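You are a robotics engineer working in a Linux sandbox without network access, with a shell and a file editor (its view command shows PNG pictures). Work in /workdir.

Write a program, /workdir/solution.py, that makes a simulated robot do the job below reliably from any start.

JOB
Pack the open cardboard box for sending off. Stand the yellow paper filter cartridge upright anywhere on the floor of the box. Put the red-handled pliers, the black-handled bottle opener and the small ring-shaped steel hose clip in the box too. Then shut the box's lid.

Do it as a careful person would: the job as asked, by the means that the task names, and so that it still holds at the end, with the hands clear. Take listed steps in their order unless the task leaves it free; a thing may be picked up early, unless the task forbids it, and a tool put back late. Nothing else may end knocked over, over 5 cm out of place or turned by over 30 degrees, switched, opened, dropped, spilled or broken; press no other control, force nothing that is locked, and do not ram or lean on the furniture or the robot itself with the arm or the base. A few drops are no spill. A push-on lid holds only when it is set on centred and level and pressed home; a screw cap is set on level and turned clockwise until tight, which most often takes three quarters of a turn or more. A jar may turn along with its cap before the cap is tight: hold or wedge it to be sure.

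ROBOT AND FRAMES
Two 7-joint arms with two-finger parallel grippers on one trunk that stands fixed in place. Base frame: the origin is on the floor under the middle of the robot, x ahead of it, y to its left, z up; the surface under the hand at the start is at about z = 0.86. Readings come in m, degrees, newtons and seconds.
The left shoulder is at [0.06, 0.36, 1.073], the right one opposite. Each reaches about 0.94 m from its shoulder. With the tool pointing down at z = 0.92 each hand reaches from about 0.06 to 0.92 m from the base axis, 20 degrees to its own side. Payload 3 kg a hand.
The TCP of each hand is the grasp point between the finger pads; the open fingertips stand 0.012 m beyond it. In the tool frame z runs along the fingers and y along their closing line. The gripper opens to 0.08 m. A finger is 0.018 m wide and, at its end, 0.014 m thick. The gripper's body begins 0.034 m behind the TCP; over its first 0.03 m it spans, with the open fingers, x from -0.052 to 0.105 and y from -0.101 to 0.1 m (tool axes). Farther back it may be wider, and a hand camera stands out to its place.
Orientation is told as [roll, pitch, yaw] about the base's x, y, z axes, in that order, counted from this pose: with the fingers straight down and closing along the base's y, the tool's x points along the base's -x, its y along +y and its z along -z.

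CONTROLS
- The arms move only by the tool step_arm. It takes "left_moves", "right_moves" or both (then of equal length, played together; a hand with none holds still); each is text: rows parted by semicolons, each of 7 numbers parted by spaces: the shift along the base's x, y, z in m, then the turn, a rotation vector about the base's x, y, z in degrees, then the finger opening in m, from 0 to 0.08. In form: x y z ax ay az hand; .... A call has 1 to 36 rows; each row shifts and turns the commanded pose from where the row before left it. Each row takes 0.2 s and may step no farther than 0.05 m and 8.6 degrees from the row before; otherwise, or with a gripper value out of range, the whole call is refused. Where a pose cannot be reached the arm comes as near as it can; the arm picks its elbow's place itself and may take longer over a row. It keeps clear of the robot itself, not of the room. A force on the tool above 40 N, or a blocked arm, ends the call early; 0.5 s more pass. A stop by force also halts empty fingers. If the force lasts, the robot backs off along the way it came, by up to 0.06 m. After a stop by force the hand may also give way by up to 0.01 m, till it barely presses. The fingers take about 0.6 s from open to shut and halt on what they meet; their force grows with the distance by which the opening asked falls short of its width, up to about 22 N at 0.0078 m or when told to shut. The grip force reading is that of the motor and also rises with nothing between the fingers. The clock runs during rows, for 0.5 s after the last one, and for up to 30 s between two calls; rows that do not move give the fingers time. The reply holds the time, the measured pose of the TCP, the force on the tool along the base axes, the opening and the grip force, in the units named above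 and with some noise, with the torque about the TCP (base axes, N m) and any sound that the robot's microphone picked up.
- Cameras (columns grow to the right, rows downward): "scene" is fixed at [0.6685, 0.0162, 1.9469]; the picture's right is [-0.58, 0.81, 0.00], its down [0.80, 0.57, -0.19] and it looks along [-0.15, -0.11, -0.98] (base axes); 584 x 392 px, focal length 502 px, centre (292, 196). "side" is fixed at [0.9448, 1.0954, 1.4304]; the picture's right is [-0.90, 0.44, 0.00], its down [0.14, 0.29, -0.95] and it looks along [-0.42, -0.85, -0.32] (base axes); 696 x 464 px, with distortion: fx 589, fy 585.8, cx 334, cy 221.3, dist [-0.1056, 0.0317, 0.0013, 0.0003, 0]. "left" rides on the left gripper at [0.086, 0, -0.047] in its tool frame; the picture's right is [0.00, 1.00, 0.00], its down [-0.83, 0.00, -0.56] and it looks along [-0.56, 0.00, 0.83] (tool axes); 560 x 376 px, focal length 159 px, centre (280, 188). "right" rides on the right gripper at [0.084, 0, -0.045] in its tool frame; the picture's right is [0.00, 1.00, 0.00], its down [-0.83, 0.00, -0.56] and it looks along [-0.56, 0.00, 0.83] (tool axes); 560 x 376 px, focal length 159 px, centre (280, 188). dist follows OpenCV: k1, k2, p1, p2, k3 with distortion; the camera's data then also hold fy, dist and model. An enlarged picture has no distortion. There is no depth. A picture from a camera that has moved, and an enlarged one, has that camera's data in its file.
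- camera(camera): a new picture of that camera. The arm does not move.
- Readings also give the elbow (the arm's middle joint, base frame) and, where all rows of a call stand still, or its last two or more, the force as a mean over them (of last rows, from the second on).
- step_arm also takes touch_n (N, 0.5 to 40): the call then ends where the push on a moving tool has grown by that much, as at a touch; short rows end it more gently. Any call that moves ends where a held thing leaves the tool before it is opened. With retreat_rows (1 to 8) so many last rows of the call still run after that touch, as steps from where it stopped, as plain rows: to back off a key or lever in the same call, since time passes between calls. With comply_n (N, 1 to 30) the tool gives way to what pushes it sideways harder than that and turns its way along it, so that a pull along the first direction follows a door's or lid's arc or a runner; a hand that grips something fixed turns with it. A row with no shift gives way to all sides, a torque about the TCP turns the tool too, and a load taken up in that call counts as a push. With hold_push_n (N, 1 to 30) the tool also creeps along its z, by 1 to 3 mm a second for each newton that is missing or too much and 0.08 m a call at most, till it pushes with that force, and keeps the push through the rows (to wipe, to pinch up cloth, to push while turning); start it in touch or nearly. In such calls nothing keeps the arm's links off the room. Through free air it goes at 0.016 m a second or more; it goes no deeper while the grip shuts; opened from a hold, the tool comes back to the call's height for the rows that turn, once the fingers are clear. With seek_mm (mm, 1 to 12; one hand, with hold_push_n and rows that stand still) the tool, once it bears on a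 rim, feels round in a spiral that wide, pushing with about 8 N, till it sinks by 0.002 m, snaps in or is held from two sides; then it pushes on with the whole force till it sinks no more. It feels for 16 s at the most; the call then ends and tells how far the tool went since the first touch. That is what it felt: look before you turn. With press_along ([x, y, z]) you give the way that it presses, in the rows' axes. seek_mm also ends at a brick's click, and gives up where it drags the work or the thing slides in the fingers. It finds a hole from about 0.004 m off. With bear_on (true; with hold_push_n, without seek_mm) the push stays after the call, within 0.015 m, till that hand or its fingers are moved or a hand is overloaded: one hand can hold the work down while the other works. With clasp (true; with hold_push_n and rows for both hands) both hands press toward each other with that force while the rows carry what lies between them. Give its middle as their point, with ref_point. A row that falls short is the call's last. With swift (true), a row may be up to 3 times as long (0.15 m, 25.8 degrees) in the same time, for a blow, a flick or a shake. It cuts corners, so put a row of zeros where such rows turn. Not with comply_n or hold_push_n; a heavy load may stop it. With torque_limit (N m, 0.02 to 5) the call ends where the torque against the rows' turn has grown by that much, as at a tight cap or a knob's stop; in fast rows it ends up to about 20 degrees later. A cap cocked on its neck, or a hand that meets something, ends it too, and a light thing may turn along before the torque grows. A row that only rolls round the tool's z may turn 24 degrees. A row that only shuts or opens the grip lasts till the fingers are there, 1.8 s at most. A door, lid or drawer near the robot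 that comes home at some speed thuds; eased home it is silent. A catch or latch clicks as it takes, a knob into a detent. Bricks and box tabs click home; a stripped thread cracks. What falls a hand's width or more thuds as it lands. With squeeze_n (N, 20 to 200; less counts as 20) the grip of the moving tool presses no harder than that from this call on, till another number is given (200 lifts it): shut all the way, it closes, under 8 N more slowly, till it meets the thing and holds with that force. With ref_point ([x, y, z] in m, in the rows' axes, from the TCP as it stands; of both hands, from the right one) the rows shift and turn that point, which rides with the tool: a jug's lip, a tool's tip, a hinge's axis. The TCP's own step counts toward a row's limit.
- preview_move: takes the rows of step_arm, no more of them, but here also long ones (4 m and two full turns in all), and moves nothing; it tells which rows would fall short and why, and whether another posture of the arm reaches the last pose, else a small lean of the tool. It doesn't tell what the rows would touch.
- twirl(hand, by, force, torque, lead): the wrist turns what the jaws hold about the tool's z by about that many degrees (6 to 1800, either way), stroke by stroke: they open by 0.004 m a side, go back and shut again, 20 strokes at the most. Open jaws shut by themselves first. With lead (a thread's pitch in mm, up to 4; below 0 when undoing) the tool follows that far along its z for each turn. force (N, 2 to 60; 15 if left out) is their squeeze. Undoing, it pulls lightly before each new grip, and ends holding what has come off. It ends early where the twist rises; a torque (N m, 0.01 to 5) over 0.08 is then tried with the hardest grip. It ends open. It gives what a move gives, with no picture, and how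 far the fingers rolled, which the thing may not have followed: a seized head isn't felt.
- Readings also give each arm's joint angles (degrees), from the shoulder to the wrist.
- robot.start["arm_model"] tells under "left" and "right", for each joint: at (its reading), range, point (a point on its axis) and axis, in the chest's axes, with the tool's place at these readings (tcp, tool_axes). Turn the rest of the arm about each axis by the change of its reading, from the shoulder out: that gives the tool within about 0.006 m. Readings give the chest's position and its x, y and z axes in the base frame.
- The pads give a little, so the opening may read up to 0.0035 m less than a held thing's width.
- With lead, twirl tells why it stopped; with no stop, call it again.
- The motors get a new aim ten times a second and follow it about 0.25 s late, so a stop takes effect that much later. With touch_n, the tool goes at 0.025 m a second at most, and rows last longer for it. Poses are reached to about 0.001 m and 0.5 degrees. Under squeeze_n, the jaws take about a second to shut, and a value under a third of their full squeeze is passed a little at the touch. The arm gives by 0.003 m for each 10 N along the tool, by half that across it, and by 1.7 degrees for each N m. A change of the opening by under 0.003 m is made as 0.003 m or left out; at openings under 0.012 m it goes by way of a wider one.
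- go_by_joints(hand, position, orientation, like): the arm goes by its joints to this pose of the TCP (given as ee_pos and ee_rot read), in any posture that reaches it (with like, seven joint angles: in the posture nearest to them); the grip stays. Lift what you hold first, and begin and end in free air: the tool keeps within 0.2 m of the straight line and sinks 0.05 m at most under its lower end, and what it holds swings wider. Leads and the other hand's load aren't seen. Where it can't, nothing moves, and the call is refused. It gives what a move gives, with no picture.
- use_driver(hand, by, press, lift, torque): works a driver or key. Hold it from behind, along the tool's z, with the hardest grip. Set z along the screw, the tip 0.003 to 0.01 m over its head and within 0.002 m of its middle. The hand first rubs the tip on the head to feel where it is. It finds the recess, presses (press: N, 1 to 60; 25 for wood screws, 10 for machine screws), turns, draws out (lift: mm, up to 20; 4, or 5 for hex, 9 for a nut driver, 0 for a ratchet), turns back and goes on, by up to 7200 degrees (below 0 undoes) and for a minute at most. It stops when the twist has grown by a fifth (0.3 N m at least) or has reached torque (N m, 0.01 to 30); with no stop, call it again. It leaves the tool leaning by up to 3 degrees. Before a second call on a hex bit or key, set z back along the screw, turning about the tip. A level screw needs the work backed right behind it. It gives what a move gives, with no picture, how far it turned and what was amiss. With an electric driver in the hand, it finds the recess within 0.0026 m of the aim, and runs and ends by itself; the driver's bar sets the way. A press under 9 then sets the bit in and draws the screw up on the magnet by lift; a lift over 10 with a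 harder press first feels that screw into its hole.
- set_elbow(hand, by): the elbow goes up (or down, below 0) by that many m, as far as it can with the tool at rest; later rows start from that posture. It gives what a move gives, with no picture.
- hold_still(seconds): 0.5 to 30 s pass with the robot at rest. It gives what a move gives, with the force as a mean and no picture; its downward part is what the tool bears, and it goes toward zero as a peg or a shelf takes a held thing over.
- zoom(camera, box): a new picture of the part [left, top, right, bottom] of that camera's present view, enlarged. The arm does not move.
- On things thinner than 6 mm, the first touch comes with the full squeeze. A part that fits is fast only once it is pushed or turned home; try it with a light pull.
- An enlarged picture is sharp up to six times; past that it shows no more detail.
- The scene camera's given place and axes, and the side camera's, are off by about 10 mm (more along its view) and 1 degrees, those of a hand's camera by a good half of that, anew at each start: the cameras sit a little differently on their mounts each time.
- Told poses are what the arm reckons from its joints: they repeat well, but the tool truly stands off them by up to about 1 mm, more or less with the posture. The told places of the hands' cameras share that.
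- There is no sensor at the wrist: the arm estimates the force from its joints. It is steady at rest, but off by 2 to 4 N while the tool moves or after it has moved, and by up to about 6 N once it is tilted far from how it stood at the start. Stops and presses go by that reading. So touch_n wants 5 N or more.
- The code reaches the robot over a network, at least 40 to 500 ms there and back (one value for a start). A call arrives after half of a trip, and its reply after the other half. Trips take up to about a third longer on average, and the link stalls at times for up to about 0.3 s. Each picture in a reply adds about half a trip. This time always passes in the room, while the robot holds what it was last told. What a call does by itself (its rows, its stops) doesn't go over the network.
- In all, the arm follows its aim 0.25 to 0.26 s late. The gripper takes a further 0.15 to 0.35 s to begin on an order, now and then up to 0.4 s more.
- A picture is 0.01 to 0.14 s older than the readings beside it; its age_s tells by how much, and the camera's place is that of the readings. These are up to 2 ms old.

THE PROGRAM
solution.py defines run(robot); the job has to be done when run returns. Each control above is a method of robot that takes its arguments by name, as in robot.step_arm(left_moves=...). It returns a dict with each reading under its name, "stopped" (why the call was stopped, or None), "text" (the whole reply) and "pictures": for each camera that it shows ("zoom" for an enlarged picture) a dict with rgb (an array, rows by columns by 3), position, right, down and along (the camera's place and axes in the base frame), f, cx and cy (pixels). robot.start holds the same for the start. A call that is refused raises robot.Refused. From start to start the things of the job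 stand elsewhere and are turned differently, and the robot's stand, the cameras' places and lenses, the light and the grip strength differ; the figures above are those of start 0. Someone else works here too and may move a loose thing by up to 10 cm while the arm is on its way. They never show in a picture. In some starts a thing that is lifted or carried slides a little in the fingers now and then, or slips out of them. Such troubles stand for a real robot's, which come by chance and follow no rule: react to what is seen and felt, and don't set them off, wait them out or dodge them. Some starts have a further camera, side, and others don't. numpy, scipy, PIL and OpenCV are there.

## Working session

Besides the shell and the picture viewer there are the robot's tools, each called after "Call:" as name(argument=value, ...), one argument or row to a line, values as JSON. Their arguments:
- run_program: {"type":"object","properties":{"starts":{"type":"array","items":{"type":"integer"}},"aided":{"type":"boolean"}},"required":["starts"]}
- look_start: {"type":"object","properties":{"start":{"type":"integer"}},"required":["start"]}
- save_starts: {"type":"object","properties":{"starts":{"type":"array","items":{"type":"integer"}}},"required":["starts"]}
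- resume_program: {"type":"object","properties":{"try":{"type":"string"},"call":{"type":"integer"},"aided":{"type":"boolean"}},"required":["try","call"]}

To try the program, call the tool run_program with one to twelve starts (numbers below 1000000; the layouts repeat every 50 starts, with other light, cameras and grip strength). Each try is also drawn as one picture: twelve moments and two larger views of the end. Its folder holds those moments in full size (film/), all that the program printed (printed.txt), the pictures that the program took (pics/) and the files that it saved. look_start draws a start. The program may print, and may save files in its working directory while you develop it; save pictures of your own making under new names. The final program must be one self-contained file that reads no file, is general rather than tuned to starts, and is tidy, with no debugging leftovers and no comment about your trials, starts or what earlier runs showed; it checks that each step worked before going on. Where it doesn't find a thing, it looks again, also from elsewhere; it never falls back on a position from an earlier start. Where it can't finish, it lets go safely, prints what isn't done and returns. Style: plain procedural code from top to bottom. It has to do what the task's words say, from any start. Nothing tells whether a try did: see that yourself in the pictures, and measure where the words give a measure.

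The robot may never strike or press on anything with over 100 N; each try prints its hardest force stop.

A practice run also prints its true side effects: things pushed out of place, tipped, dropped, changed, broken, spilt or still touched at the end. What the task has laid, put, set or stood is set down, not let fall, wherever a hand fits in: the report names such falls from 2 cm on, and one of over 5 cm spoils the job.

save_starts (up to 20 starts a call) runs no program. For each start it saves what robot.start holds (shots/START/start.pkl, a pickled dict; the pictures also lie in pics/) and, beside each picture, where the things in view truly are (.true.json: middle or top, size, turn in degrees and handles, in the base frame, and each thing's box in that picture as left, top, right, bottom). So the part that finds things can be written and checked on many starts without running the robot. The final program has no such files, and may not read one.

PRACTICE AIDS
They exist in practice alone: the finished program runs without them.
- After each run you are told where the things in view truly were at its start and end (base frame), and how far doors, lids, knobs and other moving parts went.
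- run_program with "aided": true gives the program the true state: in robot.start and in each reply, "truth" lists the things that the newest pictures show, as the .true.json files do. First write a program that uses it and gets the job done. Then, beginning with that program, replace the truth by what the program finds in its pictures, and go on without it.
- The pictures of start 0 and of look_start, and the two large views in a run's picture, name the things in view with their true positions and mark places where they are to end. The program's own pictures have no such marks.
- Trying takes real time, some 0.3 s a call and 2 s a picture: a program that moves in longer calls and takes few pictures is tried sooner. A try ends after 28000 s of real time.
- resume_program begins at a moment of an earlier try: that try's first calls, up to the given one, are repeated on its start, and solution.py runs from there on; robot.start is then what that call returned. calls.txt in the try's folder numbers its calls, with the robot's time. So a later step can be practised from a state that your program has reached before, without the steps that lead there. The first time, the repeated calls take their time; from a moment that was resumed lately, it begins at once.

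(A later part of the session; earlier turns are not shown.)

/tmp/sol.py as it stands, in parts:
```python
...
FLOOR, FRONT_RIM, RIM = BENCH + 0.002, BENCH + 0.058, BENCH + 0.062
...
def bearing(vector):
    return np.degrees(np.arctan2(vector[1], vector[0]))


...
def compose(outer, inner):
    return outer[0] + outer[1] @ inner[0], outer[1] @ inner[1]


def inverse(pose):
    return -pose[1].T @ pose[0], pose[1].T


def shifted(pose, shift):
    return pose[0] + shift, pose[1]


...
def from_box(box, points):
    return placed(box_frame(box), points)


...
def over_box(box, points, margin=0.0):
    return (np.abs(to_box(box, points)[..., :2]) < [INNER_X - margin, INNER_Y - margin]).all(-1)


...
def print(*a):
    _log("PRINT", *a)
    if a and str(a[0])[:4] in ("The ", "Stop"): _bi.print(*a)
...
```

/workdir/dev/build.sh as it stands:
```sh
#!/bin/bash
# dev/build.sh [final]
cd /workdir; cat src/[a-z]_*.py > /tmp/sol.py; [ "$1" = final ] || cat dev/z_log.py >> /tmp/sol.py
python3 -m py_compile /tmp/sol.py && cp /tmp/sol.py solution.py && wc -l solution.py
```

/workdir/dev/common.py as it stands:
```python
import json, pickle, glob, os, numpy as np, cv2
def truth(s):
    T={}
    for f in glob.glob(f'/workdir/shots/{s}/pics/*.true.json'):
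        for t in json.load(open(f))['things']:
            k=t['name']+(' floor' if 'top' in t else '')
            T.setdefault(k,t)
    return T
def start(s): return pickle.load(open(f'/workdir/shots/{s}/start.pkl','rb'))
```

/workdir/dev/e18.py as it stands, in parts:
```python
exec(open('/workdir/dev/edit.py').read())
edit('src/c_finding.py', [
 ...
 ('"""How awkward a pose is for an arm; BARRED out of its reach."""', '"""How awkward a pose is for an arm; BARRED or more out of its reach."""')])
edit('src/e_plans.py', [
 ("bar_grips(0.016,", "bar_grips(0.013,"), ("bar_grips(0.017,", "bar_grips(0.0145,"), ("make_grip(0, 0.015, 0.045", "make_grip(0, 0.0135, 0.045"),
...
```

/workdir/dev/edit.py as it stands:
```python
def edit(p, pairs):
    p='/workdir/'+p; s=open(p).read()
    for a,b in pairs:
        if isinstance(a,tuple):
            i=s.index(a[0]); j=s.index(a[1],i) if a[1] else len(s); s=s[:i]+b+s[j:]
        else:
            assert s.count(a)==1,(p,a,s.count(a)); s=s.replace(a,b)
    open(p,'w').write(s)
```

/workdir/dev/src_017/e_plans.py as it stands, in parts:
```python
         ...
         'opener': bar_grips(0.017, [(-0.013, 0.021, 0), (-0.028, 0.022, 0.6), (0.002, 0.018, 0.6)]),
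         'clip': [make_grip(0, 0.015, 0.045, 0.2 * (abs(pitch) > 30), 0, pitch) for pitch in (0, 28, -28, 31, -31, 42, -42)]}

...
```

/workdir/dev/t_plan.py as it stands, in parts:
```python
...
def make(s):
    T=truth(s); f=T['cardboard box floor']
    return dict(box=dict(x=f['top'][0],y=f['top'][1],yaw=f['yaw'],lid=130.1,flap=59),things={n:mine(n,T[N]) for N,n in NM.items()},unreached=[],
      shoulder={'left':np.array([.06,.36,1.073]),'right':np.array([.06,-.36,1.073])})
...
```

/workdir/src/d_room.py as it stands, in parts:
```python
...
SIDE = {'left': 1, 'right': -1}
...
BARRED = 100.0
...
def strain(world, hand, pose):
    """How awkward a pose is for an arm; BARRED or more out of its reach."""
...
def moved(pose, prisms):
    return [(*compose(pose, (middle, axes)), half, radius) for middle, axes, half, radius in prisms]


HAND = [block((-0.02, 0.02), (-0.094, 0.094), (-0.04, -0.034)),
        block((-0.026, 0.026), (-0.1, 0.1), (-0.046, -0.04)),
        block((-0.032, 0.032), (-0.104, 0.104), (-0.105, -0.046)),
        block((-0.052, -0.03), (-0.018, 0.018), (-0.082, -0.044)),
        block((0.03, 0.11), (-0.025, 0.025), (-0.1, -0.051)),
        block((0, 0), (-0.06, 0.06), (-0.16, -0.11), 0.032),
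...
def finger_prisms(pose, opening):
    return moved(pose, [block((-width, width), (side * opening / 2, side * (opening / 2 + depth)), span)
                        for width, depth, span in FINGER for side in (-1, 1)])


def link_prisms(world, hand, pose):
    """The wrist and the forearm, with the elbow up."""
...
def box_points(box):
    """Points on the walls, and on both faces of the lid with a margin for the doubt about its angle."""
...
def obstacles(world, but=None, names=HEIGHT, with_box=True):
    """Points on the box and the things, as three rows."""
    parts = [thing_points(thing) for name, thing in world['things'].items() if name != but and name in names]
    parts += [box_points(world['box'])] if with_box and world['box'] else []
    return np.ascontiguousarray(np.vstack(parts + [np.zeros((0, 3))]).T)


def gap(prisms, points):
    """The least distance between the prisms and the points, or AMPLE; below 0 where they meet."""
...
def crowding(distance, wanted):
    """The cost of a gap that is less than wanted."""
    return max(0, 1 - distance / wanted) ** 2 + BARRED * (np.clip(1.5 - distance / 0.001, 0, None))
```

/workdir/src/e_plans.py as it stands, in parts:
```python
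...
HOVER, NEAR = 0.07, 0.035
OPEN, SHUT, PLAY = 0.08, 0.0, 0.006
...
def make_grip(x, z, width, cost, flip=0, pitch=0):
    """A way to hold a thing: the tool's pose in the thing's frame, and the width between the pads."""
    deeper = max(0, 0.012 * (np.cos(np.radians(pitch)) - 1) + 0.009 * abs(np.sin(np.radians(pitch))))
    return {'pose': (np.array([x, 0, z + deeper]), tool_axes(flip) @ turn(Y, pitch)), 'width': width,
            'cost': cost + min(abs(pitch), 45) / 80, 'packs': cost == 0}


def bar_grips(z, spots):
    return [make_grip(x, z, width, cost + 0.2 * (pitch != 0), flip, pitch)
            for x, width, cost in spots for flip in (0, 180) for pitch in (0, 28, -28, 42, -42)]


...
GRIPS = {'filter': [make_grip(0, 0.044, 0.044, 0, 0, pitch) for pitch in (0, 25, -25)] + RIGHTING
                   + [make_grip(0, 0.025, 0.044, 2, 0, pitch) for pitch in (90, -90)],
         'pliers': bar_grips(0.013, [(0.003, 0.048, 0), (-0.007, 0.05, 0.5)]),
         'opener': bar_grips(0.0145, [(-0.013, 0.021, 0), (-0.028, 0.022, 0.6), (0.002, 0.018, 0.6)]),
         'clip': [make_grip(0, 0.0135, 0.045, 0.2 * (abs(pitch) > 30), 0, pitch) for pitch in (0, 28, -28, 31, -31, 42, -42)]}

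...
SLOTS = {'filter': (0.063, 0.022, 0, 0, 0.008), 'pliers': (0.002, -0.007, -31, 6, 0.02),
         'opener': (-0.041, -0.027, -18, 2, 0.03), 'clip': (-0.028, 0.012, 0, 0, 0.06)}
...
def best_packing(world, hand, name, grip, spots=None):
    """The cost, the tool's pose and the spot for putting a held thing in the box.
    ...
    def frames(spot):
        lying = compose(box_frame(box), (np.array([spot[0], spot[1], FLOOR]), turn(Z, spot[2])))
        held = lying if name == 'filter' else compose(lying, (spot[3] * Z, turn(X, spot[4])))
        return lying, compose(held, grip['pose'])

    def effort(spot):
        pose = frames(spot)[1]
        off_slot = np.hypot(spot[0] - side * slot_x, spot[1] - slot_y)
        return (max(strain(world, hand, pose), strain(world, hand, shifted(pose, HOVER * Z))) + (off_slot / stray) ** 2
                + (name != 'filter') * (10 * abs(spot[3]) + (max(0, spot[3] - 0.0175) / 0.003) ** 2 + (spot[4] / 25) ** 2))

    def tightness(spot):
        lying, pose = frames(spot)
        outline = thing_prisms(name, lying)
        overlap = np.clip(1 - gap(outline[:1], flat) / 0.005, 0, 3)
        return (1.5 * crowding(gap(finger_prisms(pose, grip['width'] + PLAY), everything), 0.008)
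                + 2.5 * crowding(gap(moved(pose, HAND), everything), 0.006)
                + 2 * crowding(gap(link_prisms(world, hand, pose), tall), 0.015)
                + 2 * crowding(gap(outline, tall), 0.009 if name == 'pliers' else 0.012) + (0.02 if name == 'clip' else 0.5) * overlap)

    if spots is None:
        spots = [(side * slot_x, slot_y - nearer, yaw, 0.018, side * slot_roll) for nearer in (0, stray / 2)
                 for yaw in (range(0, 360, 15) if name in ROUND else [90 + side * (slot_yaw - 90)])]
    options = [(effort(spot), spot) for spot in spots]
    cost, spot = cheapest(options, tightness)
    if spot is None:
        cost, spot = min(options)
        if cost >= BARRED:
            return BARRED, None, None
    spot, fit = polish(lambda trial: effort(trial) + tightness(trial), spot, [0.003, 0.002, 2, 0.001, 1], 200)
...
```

```bash
cd /workdir && cat > dev/t_lift.py <<'EOF'
import sys; A=sys.argv[1:]; __name__='x'
exec(open('/workdir/dev/t_plan.py').read())
for s,side in ((1,1),(7,-1),(13,-1)):
    W=make(s); W['side']=side
    W['things']['filter']=dict(W['things']['filter'],at=from_box(W['box'],[side*.063,.022,FLOOR]))
    for n in ('pliers','opener','clip'):
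        c,pose,spot,g=min(((*best_packing(W,'right',n,g),g) for g in GRIPS[n] if g['packs']),key=lambda r:r[0])
        B=np.ascontiguousarray(box_points(W['box']).T); rim=B[:,B[2]<RIM+.0005]; lid=B[:,B[2]>=RIM+.0005]
        print(s,n,'%.2f'%c,np.round(np.array(spot)*[1e3,1e3,1,1e3,1],1),'z %.4f'%pose[0][2],'rim %.1f lid %.1f fingers %.1f'%(gap(moved(pose,HAND),rim)*1e3,gap(moved(pose,HAND),lid)*1e3,1e3*gap(finger_prisms(pose,g['width']+PLAY),obstacles(W,n))))
        fr=compose(pose,inverse(g['pose'])); W['things'][n]=dict(W['things'][n],at=np.r_[fr[0][:2],FLOOR],yaw=bearing(fr[1][:,0]))
EOF
python3 dev/t_lift.py
```

```text
1 pliers 2.38 [  1.3  -9.7 -30.9  19.7   6.1] z 0.8947 rim 1.9 lid 1.9 fingers 4.2
1 opener 1.87 [-37.2 -22.7 -16.8  18.3   6. ] z 0.8947 rim 4.4 lid 4.4 fingers 6.1
1 clip 0.77 [-28.5  13.   89.7  18.4  -0. ] z 0.8939 rim 5.9 lid 9.8 fingers 3.9
7 pliers 2.33 [  0.1  -8.9 211.8  19.6  -6.1] z 0.8945 rim 1.6 lid 1.6 fingers 5.3
7 opener 2.01 [ 42.3 -24.7 200.2  18.2  -5.6] z 0.8946 rim 4.6 lid 4.6 fingers 5.6
7 clip 0.73 [27.8 14.7 84.1 18.4 -0. ] z 0.8939 rim 5.9 lid 7.4 fingers 3.9
13 pliers 3.10 [  0.5 -10.2 210.2  19.7  -6.2] z 0.8946 rim 2.0 lid 2.0 fingers 3.7
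13 opener 2.16 [ 41.7 -24.1 200.2  18.3  -5.7] z 0.8947 rim 4.5 lid 4.5 fingers 6.0
13 clip 7.93 [  27.4 -148.3   80.5   18.2   16.7] z 0.8959 rim 5.1 lid 30.0 fingers 30.0
```

```bash
cd /workdir && cat > dev/e19.py <<'EOF'
exec(open('/workdir/dev/edit.py').read())
edit('src/e_plans.py', [
 ("bar_grips(0.013,", "bar_grips(0.0137,"), ("bar_grips(0.0145,", "bar_grips(0.015,"), ("make_grip(0, 0.0135, 0.045", "make_grip(0, 0.014, 0.045"),
 ("""        pose = frames(spot)[1]
""", """        lying, pose = frames(spot)
"""),
 ("""        return (max(strain(world, hand, pose), strain(world, hand, shifted(pose, HOVER * Z))) + (off_slot / stray) ** 2
""", """        return (max(strain(world, hand, pose), strain(world, hand, shifted(pose, HOVER * Z)))
                + (off_slot / stray) ** 2 + 10 * BARRED * (not over_box(box, lying[0], 0.02))
""")])
EOF
python3 dev/e19.py; python3 dev/t_lift.py;  (python3 dev/t_plan.py 0 2 8 10 12 20 > /tmp/p0.txt &  python3 dev/t_plan.py 9 13 17 18 19 22 > /tmp/p1.txt; wait); sort -n /tmp/p0.txt /tmp/p1.txt
```

```text
1 pliers 2.10 [  1.6 -10.1 -30.8  19.3   6.1] z 0.8949 rim 2.2 lid 2.2 fingers 3.8
1 opener 1.92 [-39.6 -24.2 -18.4  18.1   5.8] z 0.8950 rim 4.9 lid 4.9 fingers 5.3
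1 clip 0.67 [-27.8  12.   89.7  18.2   0. ] z 0.8942 rim 6.2 lid 10.8 fingers 4.2
7 pliers 2.06 [ -0.5  -9.5 211.5  19.3  -6.2] z 0.8949 rim 2.0 lid 2.0 fingers 4.8
7 opener 1.95 [ 41.  -23.2 200.3  18.3  -5.9] z 0.8953 rim 4.7 lid 4.7 fingers 6.7
7 clip 0.64 [29.1 13.9 89.7 18.3  0. ] z 0.8943 rim 6.3 lid 9.3 fingers 4.3
13 pliers 2.77 [  0.2  -9.7 210.1  19.8  -6.5] z 0.8954 rim 2.4 lid 2.4 fingers 4.0
13 opener 1.77 [ 36.3 -22.1 196.   18.5  -6.1] z 0.8954 rim 4.9 lid 4.9 fingers 6.6
13 clip 5.10 [ 55.1 -36.4 106.6  22.3  -0.3] z 0.8983 rim 10.7 lid 30.0 fingers 1.5
0 +1 F r25 0.4+0.0| P l 0.0+2.1| O r 0.1+1.9| C r 0.9+0.7| 27s
2 -1 F r25 0.3+0.0| via l 2.1 P r 0.0+2.1| via l 2.2 O r 0.1+2.0| C l 0.1+4.0| 35s
8 +1 F r25 0.3+0.0| P l 0.1+2.8| via l 2.2 O r 0.0+2.2| C r 0.0+0.7| 31s
9 -1 via l38* 0.8 F r25 0.3+0.1| via l 2.2 P r 0.1+2.0| via l 2.1 O r 0.0+1.9| via l28* 4.2 C r 0.0+3.7| 44s
10 +1 F l 0.0+0.3| P l 0.0+2.2| O l 0.0+2.1| C r 0.0+0.8| 29s
12 +1 F r25 0.3+0.1| P l 0.1+3.7| via l28* 2.6 O r 0.1+1.7| via r28* 9.5 C r28* 0.4+6.4| 45s
13 -1 F r25 0.4+0.1| via r 4.0 P r 0.3+2.8| via l 2.0 O r 0.1+1.7| C r 0.0+8.9| 28s
17 -1 F r25 0.3+0.0| P r 0.0+4.2| via l 2.3 O r 0.0+2.2| C r 0.0+2.8| 28s
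18 -1 F l25 0.8+0.6| P l 0.0+2.4| O l 0.0+2.2| via l31* 2.1 C r 0.0+0.8| 45s
19 -1 F r25 0.3+0.0| via l 2.3 P r 0.0+2.3| O l 0.4+2.2| C r 0.0+2.0| 33s
20 -1 F r 0.0+0.3| P l 0.1+2.8| O l 0.2+2.2| C r 0.0+0.7| 24s
22 -1 F r25 0.6+0.0| P r 0.1+2.4| via l 2.0 O r 0.0+1.8| C r28* 0.4+4.9| 25s
```

```bash
cd /workdir && cat > dev/t_clip.py <<'EOF'
import sys; A=sys.argv[1:]; __name__='x'
exec(open('/workdir/dev/t_plan.py').read())
for s,side in ((13,-1),(22,-1),(12,1),(2,-1)):
    W=make(s); W['side']=side; print(W['box'])
    for n in ('filter','pliers','opener'):
        x,y,yaw=SLOTS[n][:3]
        W['things'][n]=dict(W['things'][n],at=from_box(W['box'],[side*x,y,FLOOR]),yaw=W['box']['yaw']+90+side*(yaw-90))
    n='clip'
    for h in SIDE:
      for g in GRIPS[n]:
        if not g['packs']: continue
        c,pose,spot=best_packing(W,h,n,g)
        if pose is None: continue
        B=obstacles(W,n); T=obstacles(W,n,['filter'])
        print(s,h,'%.0f'%np.degrees(np.arcsin(g['pose'][1][0,2])),'%.2f'%c,np.round(np.array(spot)*[1e3,1e3,1,1e3,1],0),'strain %.2f hand %.1f links %.1f fingers %.1f'%(strain(W,h,pose),gap(moved(pose,HAND),B)*1e3,gap(link_prisms(W,h,pose),T)*1e3,1e3*gap(finger_prisms(pose,g['width']+PLAY),B)))
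EOF
python3 dev/t_clip.py
```

```text
{'x': 0.567, 'y': -0.247, 'yaw': 36.0, 'lid': 130.1, 'flap': 59}
13 left -28 17867.43 [ 30.  10. 150.  18.   0.] strain 0.05 hand -25.2 links -53.8 fingers 1.4
13 left 28 17821.80 [ 29.  -2. 231.  23.   2.] strain 0.00 hand -23.5 links -55.9 fingers 3.2
13 right 0 12.44 [ 9. -5. 38. 27.  6.] strain 0.01 hand 4.4 links 4.2 fingers 1.5
13 right -28 23.35 [ 18. -20.  23.  31.   9.] strain 0.00 hand 1.5 links 4.4 fingers 1.5
13 right 28 13.92 [24.  0. 18. 27.  6.] strain 0.00 hand 1.5 links 1.8 fingers 1.9
{'x': 0.568, 'y': -0.282, 'yaw': 75.0, 'lid': 130.1, 'flap': 59}
22 left -28 12416.04 [33. 17. 91. 16. -1.] strain 0.07 hand -5.3 links -51.7 fingers 1.3
22 left 28 873.94 [ 86. -44. 187.  33.  -8.] strain 0.40 hand 8.8 links 10.2 fingers -3.4
22 right 0 9.28 [ 38. -14. 347.  25.   5.] strain 0.00 hand 1.6 links 8.8 fingers 1.5
22 right -28 5.45 [ 38.   6. 325.  23.   2.] strain 0.01 hand 1.5 links 30.0 fingers 2.1
22 right 28 25.33 [ 24. -19. 362.  32.   4.] strain 0.01 hand 3.6 links 13.1 fingers 1.5
{'x': 0.628, 'y': -0.067, 'yaw': 89.0, 'lid': 130.1, 'flap': 59}
12 left 0 10.67 [-17. -14. 182.  26.  -5.] strain 0.09 hand 3.9 links 3.2 fingers 1.5
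12 left -28 164.50 [-18.  -4. 150.  41. -12.] strain 101.03 hand 1.5 links 1.5 fingers 11.0
12 left 28 924.46 [ 77. -38. 166.  41. -49.] strain 107.24 hand 5.5 links 30.0 fingers -3.5
12 right 0 8.86 [-19. -14. 345.  25.   5.] strain 0.00 hand 2.6 links 11.0 fingers 1.5
12 right -28 5.29 [ -2.   5. 320.  23.   1.] strain 0.02 hand 3.3 links 30.0 fingers 1.5
12 right 28 570.24 [-54. -44. 356.  30.  20.] strain 0.01 hand 2.2 links 30.0 fingers -2.1
{'x': 0.576, 'y': -0.176, 'yaw': 94.0, 'lid': 130.1, 'flap': 59}
2 left 0 3.61 [ 76.  -9. 181.  20.  -8.] strain 0.00 hand 2.9 links 4.8 fingers 4.1
2 left -28 163.55 [ 10.  -6. 145.  40. -12.] strain 103.77 hand 1.6 links 1.5 fingers 12.2
2 left 28 39.39 [ 41.  -1. 174.  36. -13.] strain 0.00 hand 1.5 links 7.9 fingers 6.5
2 right 0 6.60 [ 58. -19. 326.  23.   1.] strain 0.01 hand 2.5 links 9.0 fingers 1.5
2 right -28 3.84 [ 37.  12. 315.  22.   1.] strain 0.01 hand 1.5 links 30.0 fingers 6.8
2 right 28 782.01 [ 11. -36. 321.  41.  15.] strain 0.01 hand 1.7 links 1.5 fingers -3.3
```

```bash
cd /workdir && cat > dev/e20.py <<'EOF'
exec(open('/workdir/dev/edit.py').read())
edit('src/e_plans.py', [
 ("make_grip(0, 0.014, 0.045", "make_grip(0, 0.015, 0.045"),
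 ("(10 * abs(spot[3]) + (max(0, spot[3] - 0.0175) / 0.003) ** 2 + (spot[4] / 25) ** 2))", "(10 * abs(spot[3]) + (spot[4] / 25) ** 2))"),
 (("        return (1.5 * crowding(gap(finger_prisms(pose, grip", "    if spots is None:"), '''        fall = (name != 'filter') * (spot[3] - 0.0025 * overlap)
        return (1.5 * crowding(gap(finger_prisms(pose, grip['width'] + PLAY), everything), 0.008)
                + 2.5 * crowding(gap(moved(pose, HAND), everything), 0.006)
                + 2 * crowding(gap(link_prisms(world, hand, pose), tall), 0.015)
                + 2 * crowding(gap(outline, tall), 0.009 if name == 'pliers' else 0.012)
                + (0.02 if name == 'clip' else 0.5) * overlap + (max(0, fall - 0.0175) / 0.003) ** 2)

'''),
 ("yaw, 0.018, side * slot_roll)", "yaw, 0.024 if name == 'clip' else 0.018, side * slot_roll)")])
EOF
python3 dev/e20.py; python3 dev/t_lift.py; python3 dev/t_clip.py | awk '$4<10';  (python3 dev/t_plan.py 0 2 8 10 12 20 > /tmp/p0.txt &  python3 dev/t_plan.py 9 13 17 18 19 22 > /tmp/p1.txt; wait); sort -n /tmp/p0.txt /tmp/p1.txt
```

```text
1 pliers 2.10 [  1.6 -10.1 -30.8  19.3   6.1] z 0.8949 rim 2.2 lid 2.2 fingers 3.8
1 opener 1.55 [-35.8 -22.2 -16.9  22.1   5.6] z 0.8991 rim 9.1 lid 5.9 fingers 7.5
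1 clip 0.31 [-28.7  11.8  81.4  20.7   0. ] z 0.8977 rim 9.7 lid 11.7 fingers 7.7
7 pliers 2.06 [ -0.5  -9.5 211.5  19.3  -6.2] z 0.8949 rim 2.0 lid 2.0 fingers 4.8
7 opener 1.57 [ 35.9 -21.7 197.4  21.2  -6.1] z 0.8981 rim 7.5 lid 5.9 fingers 7.7
7 clip 0.28 [27.9 12.1 99.2 20.9  0.1] z 0.8979 rim 9.7 lid 11.4 fingers 7.8
13 pliers 2.77 [  0.2  -9.7 210.1  19.8  -6.5] z 0.8954 rim 2.4 lid 2.4 fingers 4.0
13 opener 1.54 [ 35.7 -22.  197.1  22.1  -5.7] z 0.8990 rim 8.9 lid 5.9 fingers 7.7
13 clip 0.36 [ 21.9  14.3 263.4  21.7   1.9] z 0.9016 rim 6.0 lid 28.8 fingers 7.9
{'x': 0.567, 'y': -0.247, 'yaw': 36.0, 'lid': 130.1, 'flap': 59}
13 right 0 1.17 [ 47. -15.  34.  23.   6.] strain 0.01 hand 6.5 links 12.6 fingers 3.6
13 right -28 0.36 [ 22.  14. 263.  22.   2.] strain 0.08 hand 6.0 links 30.0 fingers 7.8
13 right 28 0.69 [ 36. -16.  81.  23.  -6.] strain 0.04 hand 5.8 links 30.0 fingers 6.4
{'x': 0.568, 'y': -0.282, 'yaw': 75.0, 'lid': 130.1, 'flap': 59}
22 right 0 2.81 [ 59. -12. 338.  26.   6.] strain 0.00 hand 4.9 links 11.3 fingers 3.2
22 right -28 0.32 [ 25.  13. 255.  21.   1.] strain 0.06 hand 6.0 links 30.0 fingers 7.8
22 right 28 0.72 [ 36. -16.  81.  23.  -6.] strain 0.07 hand 5.8 links 30.0 fingers 6.4
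{'x': 0.628, 'y': -0.067, 'yaw': 89.0, 'lid': 130.1, 'flap': 59}
12 left 0 2.90 [-22. -11. 167.  26.  -7.] strain 0.22 hand 5.4 links 9.2 fingers 2.7
12 left -28 0.49 [-20.  17. 303.  23.  -2.] strain 0.11 hand 6.0 links 14.2 fingers 7.9
12 right 0 1.67 [-74.  -7. 346.  25.   8.] strain 0.01 hand 5.0 links 22.2 fingers 5.1
12 right -28 0.29 [-24.  14. 290.  21.  -0.] strain 0.03 hand 8.3 links 30.0 fingers 7.7
12 right 28 0.55 [-26.  -5.  83.  24.   4.] strain 0.07 hand 5.4 links 30.0 fingers 7.2
{'x': 0.576, 'y': -0.176, 'yaw': 94.0, 'lid': 130.1, 'flap': 59}
2 left 0 3.72 [  8.  -8. 167.  27.  -8.] strain 0.32 hand 5.7 links 8.2 fingers 2.1
2 left -28 0.69 [ 31.  12. 298.  24.   2.] strain 0.23 hand 5.0 links 23.5 fingers 10.8
2 left 28 1.77 [ 34. -18. 116.  24.  -1.] strain 0.37 hand 4.6 links 30.0 fingers 3.8
2 right 0 1.30 [ 18. -21. 315.  24.   2.] strain 0.01 hand 11.8 links 12.9 fingers 3.2
2 right -28 0.31 [ 25.  13. 256.  21.   1.] strain 0.05 hand 6.0 links 30.0 fingers 7.8
2 right 28 0.72 [ 36. -16.  81.  23.  -6.] strain 0.07 hand 5.8 links 30.0 fingers 6.4
0 +1 F r25 0.4+0.0| P l 0.0+2.1| O r 0.1+1.6| C l28* 0.4+0.5| 23s
2 -1 F r25 0.3+0.0| via l 2.1 P r 0.0+2.1| via l 1.8 O r 0.1+1.6| C r 0.2+0.6| 28s
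8 +1 F r25 0.3+0.0| P l 0.1+2.8| via l 1.8 O r 0.0+1.7| C r 0.0+0.6| 19s
9 -1 via l38* 0.8 F r25 0.3+0.1| via l 2.2 P r 0.1+2.0| via l 1.7 O r 0.0+1.6| via l28* 1.0 C r 0.0+0.6| 42s
10 +1 F l 0.0+0.3| P l 0.0+2.2| O l 0.0+1.9| C r 0.0+0.6| 19s
12 +1 F r25 0.3+0.1| P l 0.1+3.7| via l28* 2.4 O r 0.1+1.5| C r28* 2.9+1.0| 25s
13 -1 F r25 0.4+0.1| via r 4.0 P r 0.3+2.8| via l 1.8 O r 0.1+1.5| C r 0.0+0.8| 21s
17 -1 F r25 0.3+0.0| P r 0.0+4.2| via l 1.8 O r 0.0+1.6| C r 0.0+1.1| 20s
18 -1 F l25 0.8+0.6| P l 0.0+2.4| O l 0.0+1.9| via l31* 1.8 C r 0.0+0.6| 34s
19 -1 F r25 0.3+0.0| via l 2.3 P r 0.0+2.3| O l 0.4+1.7| C l28* 0.4+0.4| 21s
20 -1 F r 0.0+0.3| P l 0.1+2.8| O l 0.2+2.0| C r 0.0+0.3| 16s
22 -1 F r25 0.6+0.0| P r 0.1+2.4| via l 1.7 O r 0.0+1.6| C r28* 0.4+0.4| 17s
```

```bash
cd /workdir && python3 - <<'EOF'
exec(open('/workdir/dev/edit.py').read())
edit('src/e_plans.py', [("fall = (name != 'filter') * (spot[3] - 0.0025 * overlap)", "fall = {'filter': 0, 'clip': spot[3] - 0.0025 * overlap}.get(name, spot[3])")])
EOF
dev/build.sh
```

```text
1820 solution.py
```

Call:
run_program(
  starts=[20,22,16,0,26,27,28,29],
  aided=true,
)

```text
start 20: the program ran to its end; ended at 488 s after 274 calls; force stops 0; side effects: pliers was let fall 2 cm into its place; picture: runs/020_start20/film.png
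truly, at the start (base frame, m): new filter element middle [0.445, 0.124, 0.885], turned -150.0 degrees; cardboard box top [0.583, -0.252, 0.862], turned -139.0 degrees; pliers middle [0.502, 0.398, 0.868], turned -119.0 degrees; bottle opener middle [0.558, 0.216, 0.872], turned -111.0 degrees; hose clip middle [0.517, -0.018, 0.866], turned 160.0 degrees; cardboard box lid middle [0.66, -0.339, 0.977], turned to 130.1 degrees (shut 0.0, open 170.0); cardboard box tuck flap middle [0.687, -0.367, 1.048], turned to 59.0 degrees (shut 0.0, open 100.0); cardboard box front flap middle [0.534, -0.197, 0.89], turned to 0.0 degrees (shut 0.0, open 88.0); cardboard box middle [0.583, -0.252, 0.891], turned -139.0 degrees
truly, at the end (base frame, m): new filter element middle [0.644, -0.228, 0.887], turned 66.0 degrees; cardboard box top [0.585, -0.254, 0.862], turned -138.0 degrees; pliers middle [0.586, -0.247, 0.87], turned 73.0 degrees; bottle opener middle [0.537, -0.258, 0.879], turned 64.0 degrees; hose clip middle [0.576, -0.284, 0.88], turned 42.0 degrees; cardboard box lid middle [0.587, -0.255, 0.924], turned to -0.0 degrees (shut 0.0, open 170.0)
truly, parts that move: cardboard box lid turns from 0 (shut) to 170 (open) degrees: 130.1 at the start, -0 to 130.7 on the way, -0 at the end; cardboard box tuck flap turns from 0 (shut) to 100 (open) degrees: 59 at the start, 59 to 100 on the way, 100 at the end; cardboard box front flap turns from 0 (shut) to 88 (open) degrees: 0 at the start, 0 to 0 on the way, -0 at the end; ratchet drive square turns from 0 (shut) to 360 (open) degrees: -0 at the start, -0 to -0 on the way, -0 at the end; breaker bar head turns from 0 (shut) to 90 (open) degrees: -0 at the start, -0 to -0 on the way, -0 at the end; bit ratchet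 drive socket turns from 0 (shut) to 360 (open) degrees: 0 at the start, 0 to 0 on the way, 0 at the end
The box is packed and shut.

start 22: the program ran to its end; ended at 486 s after 295 calls; force stops 0; side effects: pliers was let fall 2 cm into its place; picture: runs/020_start22/film.png
truly, at the start (base frame, m): new filter element middle [0.674, 0.208, 0.885], turned 47.0 degrees; cardboard box top [0.568, -0.282, 0.862], turned 75.0 degrees; pliers middle [0.56, 0.098, 0.868], turned 180.0 degrees; bottle opener middle [0.61, 0.352, 0.872], turned 45.0 degrees; hose clip middle [0.674, -0.012, 0.866], turned 50.0 degrees; cardboard box lid middle [0.456, -0.252, 0.977], turned to 130.1 degrees (shut 0.0, open 170.0); cardboard box tuck flap middle [0.418, -0.243, 1.048], turned to 59.0 degrees (shut 0.0, open 100.0); cardboard box middle [0.568, -0.282, 0.891], turned 75.0 degrees; cardboard box front flap middle [0.639, -0.301, 0.89], turned to 0.0 degrees (shut 0.0, open 88.0); parts tray middle [0.75, 0.335, 0.87], turned -94.0 degrees
truly, at the end (base frame, m): new filter element middle [0.528, -0.337, 0.887], turned -130.0 degrees; cardboard box top [0.569, -0.282, 0.862], turned 75.0 degrees; pliers middle [0.57, -0.287, 0.87], turned -73.0 degrees; bottle opener middle [0.605, -0.251, 0.876], turned -79.0 degrees; hose clip middle [0.55, -0.251, 0.881], turned -101.0 degrees; cardboard box lid middle [0.567, -0.282, 0.924], turned to -0.0 degrees (shut 0.0, open 170.0)
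truly, parts that move: cardboard box lid turns from 0 (shut) to 170 (open) degrees: 130.1 at the start, -0 to 134.1 on the way, -0 at the end; cardboard box tuck flap turns from 0 (shut) to 100 (open) degrees: 59 at the start, 59 to 100 on the way, 100 at the end; cardboard box front flap turns from 0 (shut) to 88 (open) degrees: 0 at the start, 0 to 0 on the way, 0 at the end; breaker bar head turns from 0 (shut) to 90 (open) degrees: -0 at the start, -0 to -0 on the way, -0 at the end; ratchet drive square turns from 0 (shut) to 360 (open) degrees: -0 at the start, -0 to -0 on the way, -0 at the end; ratchet reversing dial turns from -25 (shut) to 25 (open) degrees: 25 at the start, 25 to 25 on the way, 25 at the end; bit ratchet drive socket turns from 0 (shut) to 360 (open) degrees: 0 at the start, 0 to 0 on the way, 0 at the end
The box is packed and shut.

start 16: the program ran to its end; ended at 471 s after 290 calls; force stops 0; side effects: none; picture: runs/020_start16/film.png
truly, at the start (base frame, m): new filter element middle [0.5, 0.074, 0.885], turned -133.0 degrees; cardboard box top [0.594, -0.331, 0.862], turned -88.0 degrees; pliers middle [0.537, 0.408, 0.868], turned 154.0 degrees; bottle opener middle [0.612, 0.245, 0.872], turned 36.0 degrees; hose clip middle [0.668, -0.136, 0.866], turned -22.0 degrees; cardboard box lid middle [0.71, -0.327, 0.977], turned to 130.1 degrees (shut 0.0, open 170.0); cardboard box front flap middle [0.521, -0.334, 0.89], turned to 0.0 degrees (shut 0.0, open 88.0); cardboard box tuck flap middle [0.749, -0.324, 1.048], turned to 59.0 degrees (shut 0.0, open 100.0); cardboard box middle [0.594, -0.331, 0.891], turned -88.0 degrees; breaker bar middle [0.775, 0.096, 0.867], turned 89.0 degrees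; long extension bar middle [0.785, 0.104, 0.866], turned -174.0 degrees
truly, at the end (base frame, m): new filter element middle [0.617, -0.389, 0.887], turned 147.0 degrees; cardboard box top [0.594, -0.331, 0.862], turned -88.0 degrees; pliers middle [0.579, -0.324, 0.87], turned -119.0 degrees; bottle opener middle [0.564, -0.286, 0.876], turned -107.0 degrees; hose clip middle [0.607, -0.305, 0.882], turned 65.0 degrees; cardboard box lid middle [0.596, -0.331, 0.924], turned to -0.0 degrees (shut 0.0, open 170.0); cardboard box tuck flap middle [0.53, -0.332, 0.905], turned to 100.0 degrees (shut 0.0, open 100.0); cardboard box front flap middle [0.521, -0.334, 0.89], turned to -0.0 degrees (shut 0.0, open 88.0)
truly, parts that move: cardboard box lid turns from 0 (shut) to 170 (open) degrees: 130.1 at the start, -0 to 130.4 on the way, -0 at the end; cardboard box front flap turns from 0 (shut) to 88 (open) degrees: 0 at the start, 0 to 0 on the way, -0 at the end; cardboard box tuck flap turns from 0 (shut) to 100 (open) degrees: 59 at the start, 59 to 100 on the way, 100 at the end; breaker bar head turns from 0 (shut) to 90 (open) degrees: -0 at the start, -0 to -0 on the way, -0 at the end; ratchet drive square turns from 0 (shut) to 360 (open) degrees: -0 at the start, -0 to -0 on the way, -0 at the end; bit ratchet drive socket turns from 0 (shut) to 360 (open) degrees: 0 at the start, 0 to 0 on the way, 0 at the end; torque tester spindle turns from 0 (shut) to 12 (open) degrees: 0 at the start, 0 to 0 on the way, 0 at the end; socket tin lid turns from 0 (shut) to 129 (open) degrees: 129 at the start, 129 to 129 on the way, 129 at the end
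The box is packed and shut.

start 0: the program ran to its end; ended at 418 s after 255 calls; force stops 0; side effects: none; picture: runs/020_start0/film.png
truly, at the start (base frame, m): new filter element middle [0.644, 0.205, 0.885], turned 33.0 degrees; cardboard box top [0.551, -0.223, 0.862], turned -143.0 degrees; pliers middle [0.481, 0.268, 0.868], turned -67.0 degrees; bottle opener middle [0.522, 0.124, 0.872], turned -12.0 degrees; hose clip middle [0.473, -0.053, 0.866], turned -69.0 degrees; cardboard box lid middle [0.621, -0.316, 0.977], turned to 130.1 degrees (shut 0.0, open 170.0); cardboard box tuck flap middle [0.646, -0.345, 1.048], turned to 59.0 degrees (shut 0.0, open 100.0); cardboard box middle [0.551, -0.223, 0.891], turned -143.0 degrees; cardboard box front flap middle [0.507, -0.165, 0.89], turned to 0.0 degrees (shut 0.0, open 88.0); bit rail middle [0.87, -0.285, 0.866], turned -98.0 degrees; bit ratchet middle [0.789, -0.135, 0.867], turned -6.0 degrees; bit ratchet drive socket middle [0.835, -0.14, 0.878], turned to 0.0 degrees (shut 0.0, open 360.0); microfibre cloth middle [0.77, -0.56, 0.866], its own corners [[0.658, -0.482, 0.863], [0.684, -0.655, 0.863], [0.881, -0.638, 0.864], [0.856, -0.453, 0.863]], 95% lying open; breaker bar middle [0.725, 0.096, 0.867], turned 89.0 degrees; breaker bar head middle [0.726, 0.162, 0.866], turned to -0.0 degrees (shut 0.0, open 90.0); long extension bar middle [0.735, 0.104, 0.866], turned -174.0 degrees
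truly, at the end (base frame, m): new filter element middle [0.515, -0.281, 0.887], turned -77.0 degrees; cardboard box top [0.551, -0.223, 0.862], turned -143.0 degrees; pliers middle [0.544, -0.211, 0.87], turned -173.0 degrees; bottle opener middle [0.569, -0.174, 0.875], turned -160.0 degrees; hose clip middle [0.579, -0.218, 0.882], turned -106.0 degrees; cardboard box lid middle [0.552, -0.225, 0.924], turned to -0.0 degrees (shut 0.0, open 170.0)
truly, parts that move: cardboard box lid turns from 0 (shut) to 170 (open) degrees: 130.1 at the start, -0 to 131 on the way, -0 at the end; cardboard box tuck flap turns from 0 (shut) to 100 (open) degrees: 59 at the start, 59 to 100 on the way, 100 at the end; cardboard box front flap turns from 0 (shut) to 88 (open) degrees: 0 at the start, 0 to 0 on the way, -0 at the end; bit ratchet drive socket turns from 0 (shut) to 360 (open) degrees: 0 at the start, 0 to 0 on the way, 0 at the end; breaker bar head turns from 0 (shut) to 90 (open) degrees: -0 at the start, -0 to -0 on the way, -0 at the end; ratchet drive square turns from 0 (shut) to 360 (open) degrees: -0 at the start, -0 to -0 on the way, -0 at the end; ratchet reversing dial turns from -25 (shut) to 25 (open) degrees: 25 at the start, 25 to 25 on the way, 25 at the end
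The box is packed and shut.

start 26: the program ran to its end; ended at 413 s after 277 calls; force stops 0; side effects: none; picture: runs/020_start26/film.png
truly, at the start (base frame, m): new filter element middle [0.519, -0.098, 0.885], turned 138.0 degrees; cardboard box top [0.657, -0.321, 0.862], turned 146.0 degrees; pliers middle [0.501, 0.306, 0.868], turned -99.0 degrees; bottle opener middle [0.611, 0.399, 0.872], turned -123.0 degrees; hose clip middle [0.58, 0.162, 0.866], turned 162.0 degrees; cardboard box lid middle [0.592, -0.418, 0.977], turned to 130.1 degrees (shut 0.0, open 170.0); cardboard box tuck flap middle [0.572, -0.451, 1.048], turned to 59.0 degrees (shut 0.0, open 100.0); cardboard box middle [0.657, -0.321, 0.891], turned 146.0 degrees; cardboard box front flap middle [0.698, -0.26, 0.89], turned to 0.0 degrees (shut 0.0, open 88.0); long extension bar middle [0.785, 0.104, 0.866], turned -174.0 degrees; breaker bar middle [0.775, 0.096, 0.867], turned 89.0 degrees; medium extension bar middle [0.795, 0.125, 0.866], turned 163.0 degrees; ratchet middle [0.804, 0.12, 0.871], turned -89.0 degrees; 13 mm socket middle [0.82, 0.171, 0.873], turned -82.0 degrees; 12 mm socket middle [0.821, 0.153, 0.873], turned -65.0 degrees; 11 mm socket middle [0.821, 0.136, 0.873], turned -55.0 degrees
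truly, at the end (base frame, m): new filter element middle [0.697, -0.374, 0.887], turned 145.0 degrees; cardboard box top [0.657, -0.321, 0.862], turned 146.0 degrees; pliers middle [0.662, -0.321, 0.87], turned -3.0 degrees; bottle opener middle [0.638, -0.273, 0.876], turned -14.0 degrees; hose clip middle [0.663, -0.271, 0.881], turned 106.0 degrees; cardboard box lid middle [0.656, -0.323, 0.924], turned to -0.0 degrees (shut 0.0, open 170.0)
truly, parts that move: cardboard box lid turns from 0 (shut) to 170 (open) degrees: 130.1 at the start, -0 to 131.4 on the way, -0 at the end; cardboard box tuck flap turns from 0 (shut) to 100 (open) degrees: 59 at the start, 59 to 100 on the way, 100 at the end; cardboard box front flap turns from 0 (shut) to 88 (open) degrees: 0 at the start, 0 to 0 on the way, 0 at the end; socket tin lid turns from 0 (shut) to 129 (open) degrees: 129 at the start, 129 to 129 on the way, 129 at the end; breaker bar head turns from 0 (shut) to 90 (open) degrees: -0 at the start, -0 to -0 on the way, -0 at the end; ratchet drive square turns from 0 (shut) to 360 (open) degrees: -0 at the start, -0 to -0 on the way, -0 at the end; bit ratchet drive socket turns from 0 (shut) to 360 (open) degrees: 0 at the start, 0 to 0 on the way, 0 at the end
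The box is packed and shut.

start 27: the program ran to its end; ended at 480 s after 331 calls; force stops 1, the hardest at 40 N; side effects: none; picture: runs/020_start27/film.png
truly, at the start (base frame, m): new filter element middle [0.433, -0.064, 0.885], turned 82.0 degrees; cardboard box top [0.533, -0.344, 0.862], turned 6.0 degrees; pliers middle [0.592, 0.135, 0.868], turned 178.0 degrees; bottle opener middle [0.579, 0.277, 0.872], turned -100.0 degrees; hose clip middle [0.476, 0.025, 0.866], turned 141.0 degrees; cardboard box lid middle [0.522, -0.228, 0.977], turned to 130.1 degrees (shut 0.0, open 170.0); cardboard box tuck flap middle [0.516, -0.19, 1.048], turned to 59.0 degrees (shut 0.0, open 100.0); cardboard box front flap middle [0.54, -0.417, 0.89], turned to 0.0 degrees (shut 0.0, open 88.0); cardboard box middle [0.533, -0.344, 0.891], turned 6.0 degrees; breaker bar middle [0.725, 0.096, 0.867], turned 89.0 degrees; long extension bar middle [0.735, 0.104, 0.866], turned -174.0 degrees; ratchet reversing dial middle [0.761, 0.074, 0.875], turned to 25.0 degrees (shut -25.0, open 25.0); short extension bar middle [0.743, 0.043, 0.867], turned 4.0 degrees; breaker bar head middle [0.726, 0.161, 0.866], turned to -0.0 degrees (shut 0.0, open 90.0); ratchet middle [0.754, 0.119, 0.871], turned -89.0 degrees; medium extension bar middle [0.745, 0.125, 0.866], turned 163.0 degrees
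truly, at the end (base frame, m): new filter element middle [0.468, -0.327, 0.887], turned -110.0 degrees; cardboard box top [0.533, -0.344, 0.862], turned 6.0 degrees; pliers middle [0.529, -0.347, 0.87], turned -143.0 degrees; bottle opener middle [0.58, -0.365, 0.876], turned -153.0 degrees; hose clip middle [0.57, -0.338, 0.879], turned 162.0 degrees; cardboard box lid middle [0.533, -0.342, 0.924], turned to -0.0 degrees (shut 0.0, open 170.0); cardboard box tuck flap middle [0.538, -0.408, 0.905], turned to 100.0 degrees (shut 0.0, open 100.0); cardboard box front flap middle [0.54, -0.417, 0.89], turned to 0.0 degrees (shut 0.0, open 88.0)
truly, parts that move: cardboard box lid turns from 0 (shut) to 170 (open) degrees: 130.1 at the start, -0 to 130.4 on the way, -0 at the end; cardboard box tuck flap turns from 0 (shut) to 100 (open) degrees: 59 at the start, 59 to 100 on the way, 100 at the end; cardboard box front flap turns from 0 (shut) to 88 (open) degrees: 0 at the start, 0 to 0 on the way, 0 at the end; ratchet reversing dial turns from -25 (shut) to 25 (open) degrees: 25 at the start, 25 to 25 on the way, 25 at the end; breaker bar head turns from 0 (shut) to 90 (open) degrees: -0 at the start, -0 to -0 on the way, -0 at the end; ratchet drive square turns from 0 (shut) to 360 (open) degrees: -0 at the start, -0 to -0 on the way, -0 at the end; bit ratchet drive socket turns from 0 (shut) to 360 (open) degrees: 0 at the start, 0 to 0 on the way, 0 at the end
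The box is packed and shut.

start 28: the program ran to its end; ended at 387 s after 272 calls; force stops 0; side effects: none; picture: runs/020_start28/film.png
truly, at the start (base frame, m): new filter element middle [0.416, 0.132, 0.885], turned -94.0 degrees; cardboard box top [0.559, -0.253, 0.862], turned 133.0 degrees; pliers middle [0.456, 0.404, 0.868], turned -163.0 degrees; bottle opener middle [0.578, 0.114, 0.872], turned -97.0 degrees; hose clip middle [0.412, -0.071, 0.866], turned -59.0 degrees; cardboard box lid middle [0.475, -0.333, 0.977], turned to 130.1 degrees (shut 0.0, open 170.0); cardboard box tuck flap middle [0.448, -0.361, 1.048], turned to 59.0 degrees (shut 0.0, open 100.0); cardboard box middle [0.559, -0.253, 0.891], turned 133.0 degrees; cardboard box front flap middle [0.612, -0.203, 0.89], turned to 0.0 degrees (shut 0.0, open 88.0); breaker bar middle [0.725, 0.146, 0.867], turned 89.0 degrees; long extension bar middle [0.735, 0.154, 0.866], turned -174.0 degrees; medium extension bar middle [0.745, 0.175, 0.866], turned 163.0 degrees; ratchet middle [0.754, 0.17, 0.871], turned -89.0 degrees; ratchet drive square middle [0.746, 0.123, 0.87], turned to -0.0 degrees (shut 0.0, open 360.0); socket tin middle [0.748, 0.15, 0.869], turned -90.0 degrees; 11 mm socket middle [0.771, 0.186, 0.873], turned -55.0 degrees
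truly, at the end (base frame, m): new filter element middle [0.586, -0.314, 0.887], turned -126.0 degrees; cardboard box top [0.559, -0.253, 0.862], turned 133.0 degrees; pliers middle [0.564, -0.253, 0.87], turned -15.0 degrees; bottle opener middle [0.553, -0.206, 0.876], turned -22.0 degrees; hose clip middle [0.525, -0.244, 0.878], turned -92.0 degrees; cardboard box lid middle [0.558, -0.254, 0.924], turned to -0.0 degrees (shut 0.0, open 170.0)
truly, parts that move: cardboard box lid turns from 0 (shut) to 170 (open) degrees: 130.1 at the start, -0 to 132.5 on the way, -0 at the end; cardboard box tuck flap turns from 0 (shut) to 100 (open) degrees: 59 at the start, 59 to 100 on the way, 100 at the end; cardboard box front flap turns from 0 (shut) to 88 (open) degrees: 0 at the start, 0 to 0 on the way, 0 at the end; ratchet drive square turns from 0 (shut) to 360 (open) degrees: -0 at the start, -0 to -0 on the way, -0 at the end; breaker bar head turns from 0 (shut) to 90 (open) degrees: -0 at the start, -0 to -0 on the way, -0 at the end; ratchet reversing dial turns from -25 (shut) to 25 (open) degrees: 25 at the start, 25 to 25 on the way, 25 at the end; bit ratchet drive socket turns from 0 (shut) to 360 (open) degrees: 0 at the start, 0 to 0 on the way, 0 at the end
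The box is packed and shut.

start 29: the program ran to its end; ended at 494 s after 268 calls; force stops 0; side effects: pliers was let fall 2 cm into its place; picture: runs/020_start29/film.png
truly, at the start (base frame, m): new filter element middle [0.509, -0.008, 0.885], turned 55.0 degrees; cardboard box top [0.692, -0.275, 0.862], turned -17.0 degrees; pliers middle [0.549, 0.367, 0.868], turned 174.0 degrees; bottle opener middle [0.534, 0.212, 0.872], turned 177.0 degrees; hose clip middle [0.629, 0.063, 0.866], turned -50.0 degrees; cardboard box lid middle [0.727, -0.164, 0.977], turned to 130.1 degrees (shut 0.0, open 170.0); cardboard box tuck flap middle [0.736, -0.127, 1.048], turned to 59.0 degrees (shut 0.0, open 100.0); cardboard box front flap middle [0.67, -0.345, 0.89], turned to 0.0 degrees (shut 0.0, open 88.0); cardboard box middle [0.692, -0.275, 0.891], turned -17.0 degrees
truly, at the end (base frame, m): new filter element middle [0.642, -0.236, 0.887], turned 44.0 degrees; cardboard box top [0.692, -0.275, 0.862], turned -17.0 degrees; pliers middle [0.693, -0.278, 0.87], turned -165.0 degrees; bottle opener middle [0.722, -0.318, 0.876], turned -177.0 degrees; hose clip middle [0.721, -0.273, 0.876], turned -56.0 degrees; cardboard box lid middle [0.693, -0.273, 0.924], turned to -0.0 degrees (shut 0.0, open 170.0)
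truly, parts that move: cardboard box lid turns from 0 (shut) to 170 (open) degrees: 130.1 at the start, -0 to 130.6 on the way, -0 at the end; cardboard box tuck flap turns from 0 (shut) to 100 (open) degrees: 59 at the start, 59 to 100 on the way, 100 at the end; cardboard box front flap turns from 0 (shut) to 88 (open) degrees: 0 at the start, 0 to 0 on the way, -0 at the end; breaker bar head turns from 0 (shut) to 90 (open) degrees: -0 at the start, -0 to -0 on the way, -0 at the end; ratchet reversing dial turns from -25 (shut) to 25 (open) degrees: 25 at the start, 25 to 25 on the way, 25 at the end; ratchet drive square turns from 0 (shut) to 360 (open) degrees: -0 at the start, -0 to -0 on the way, -0 at the end; bit ratchet drive socket turns from 0 (shut) to 360 (open) degrees: 0 at the start, 0 to 0 on the way, 0 at the end
The box is packed and shut.
```

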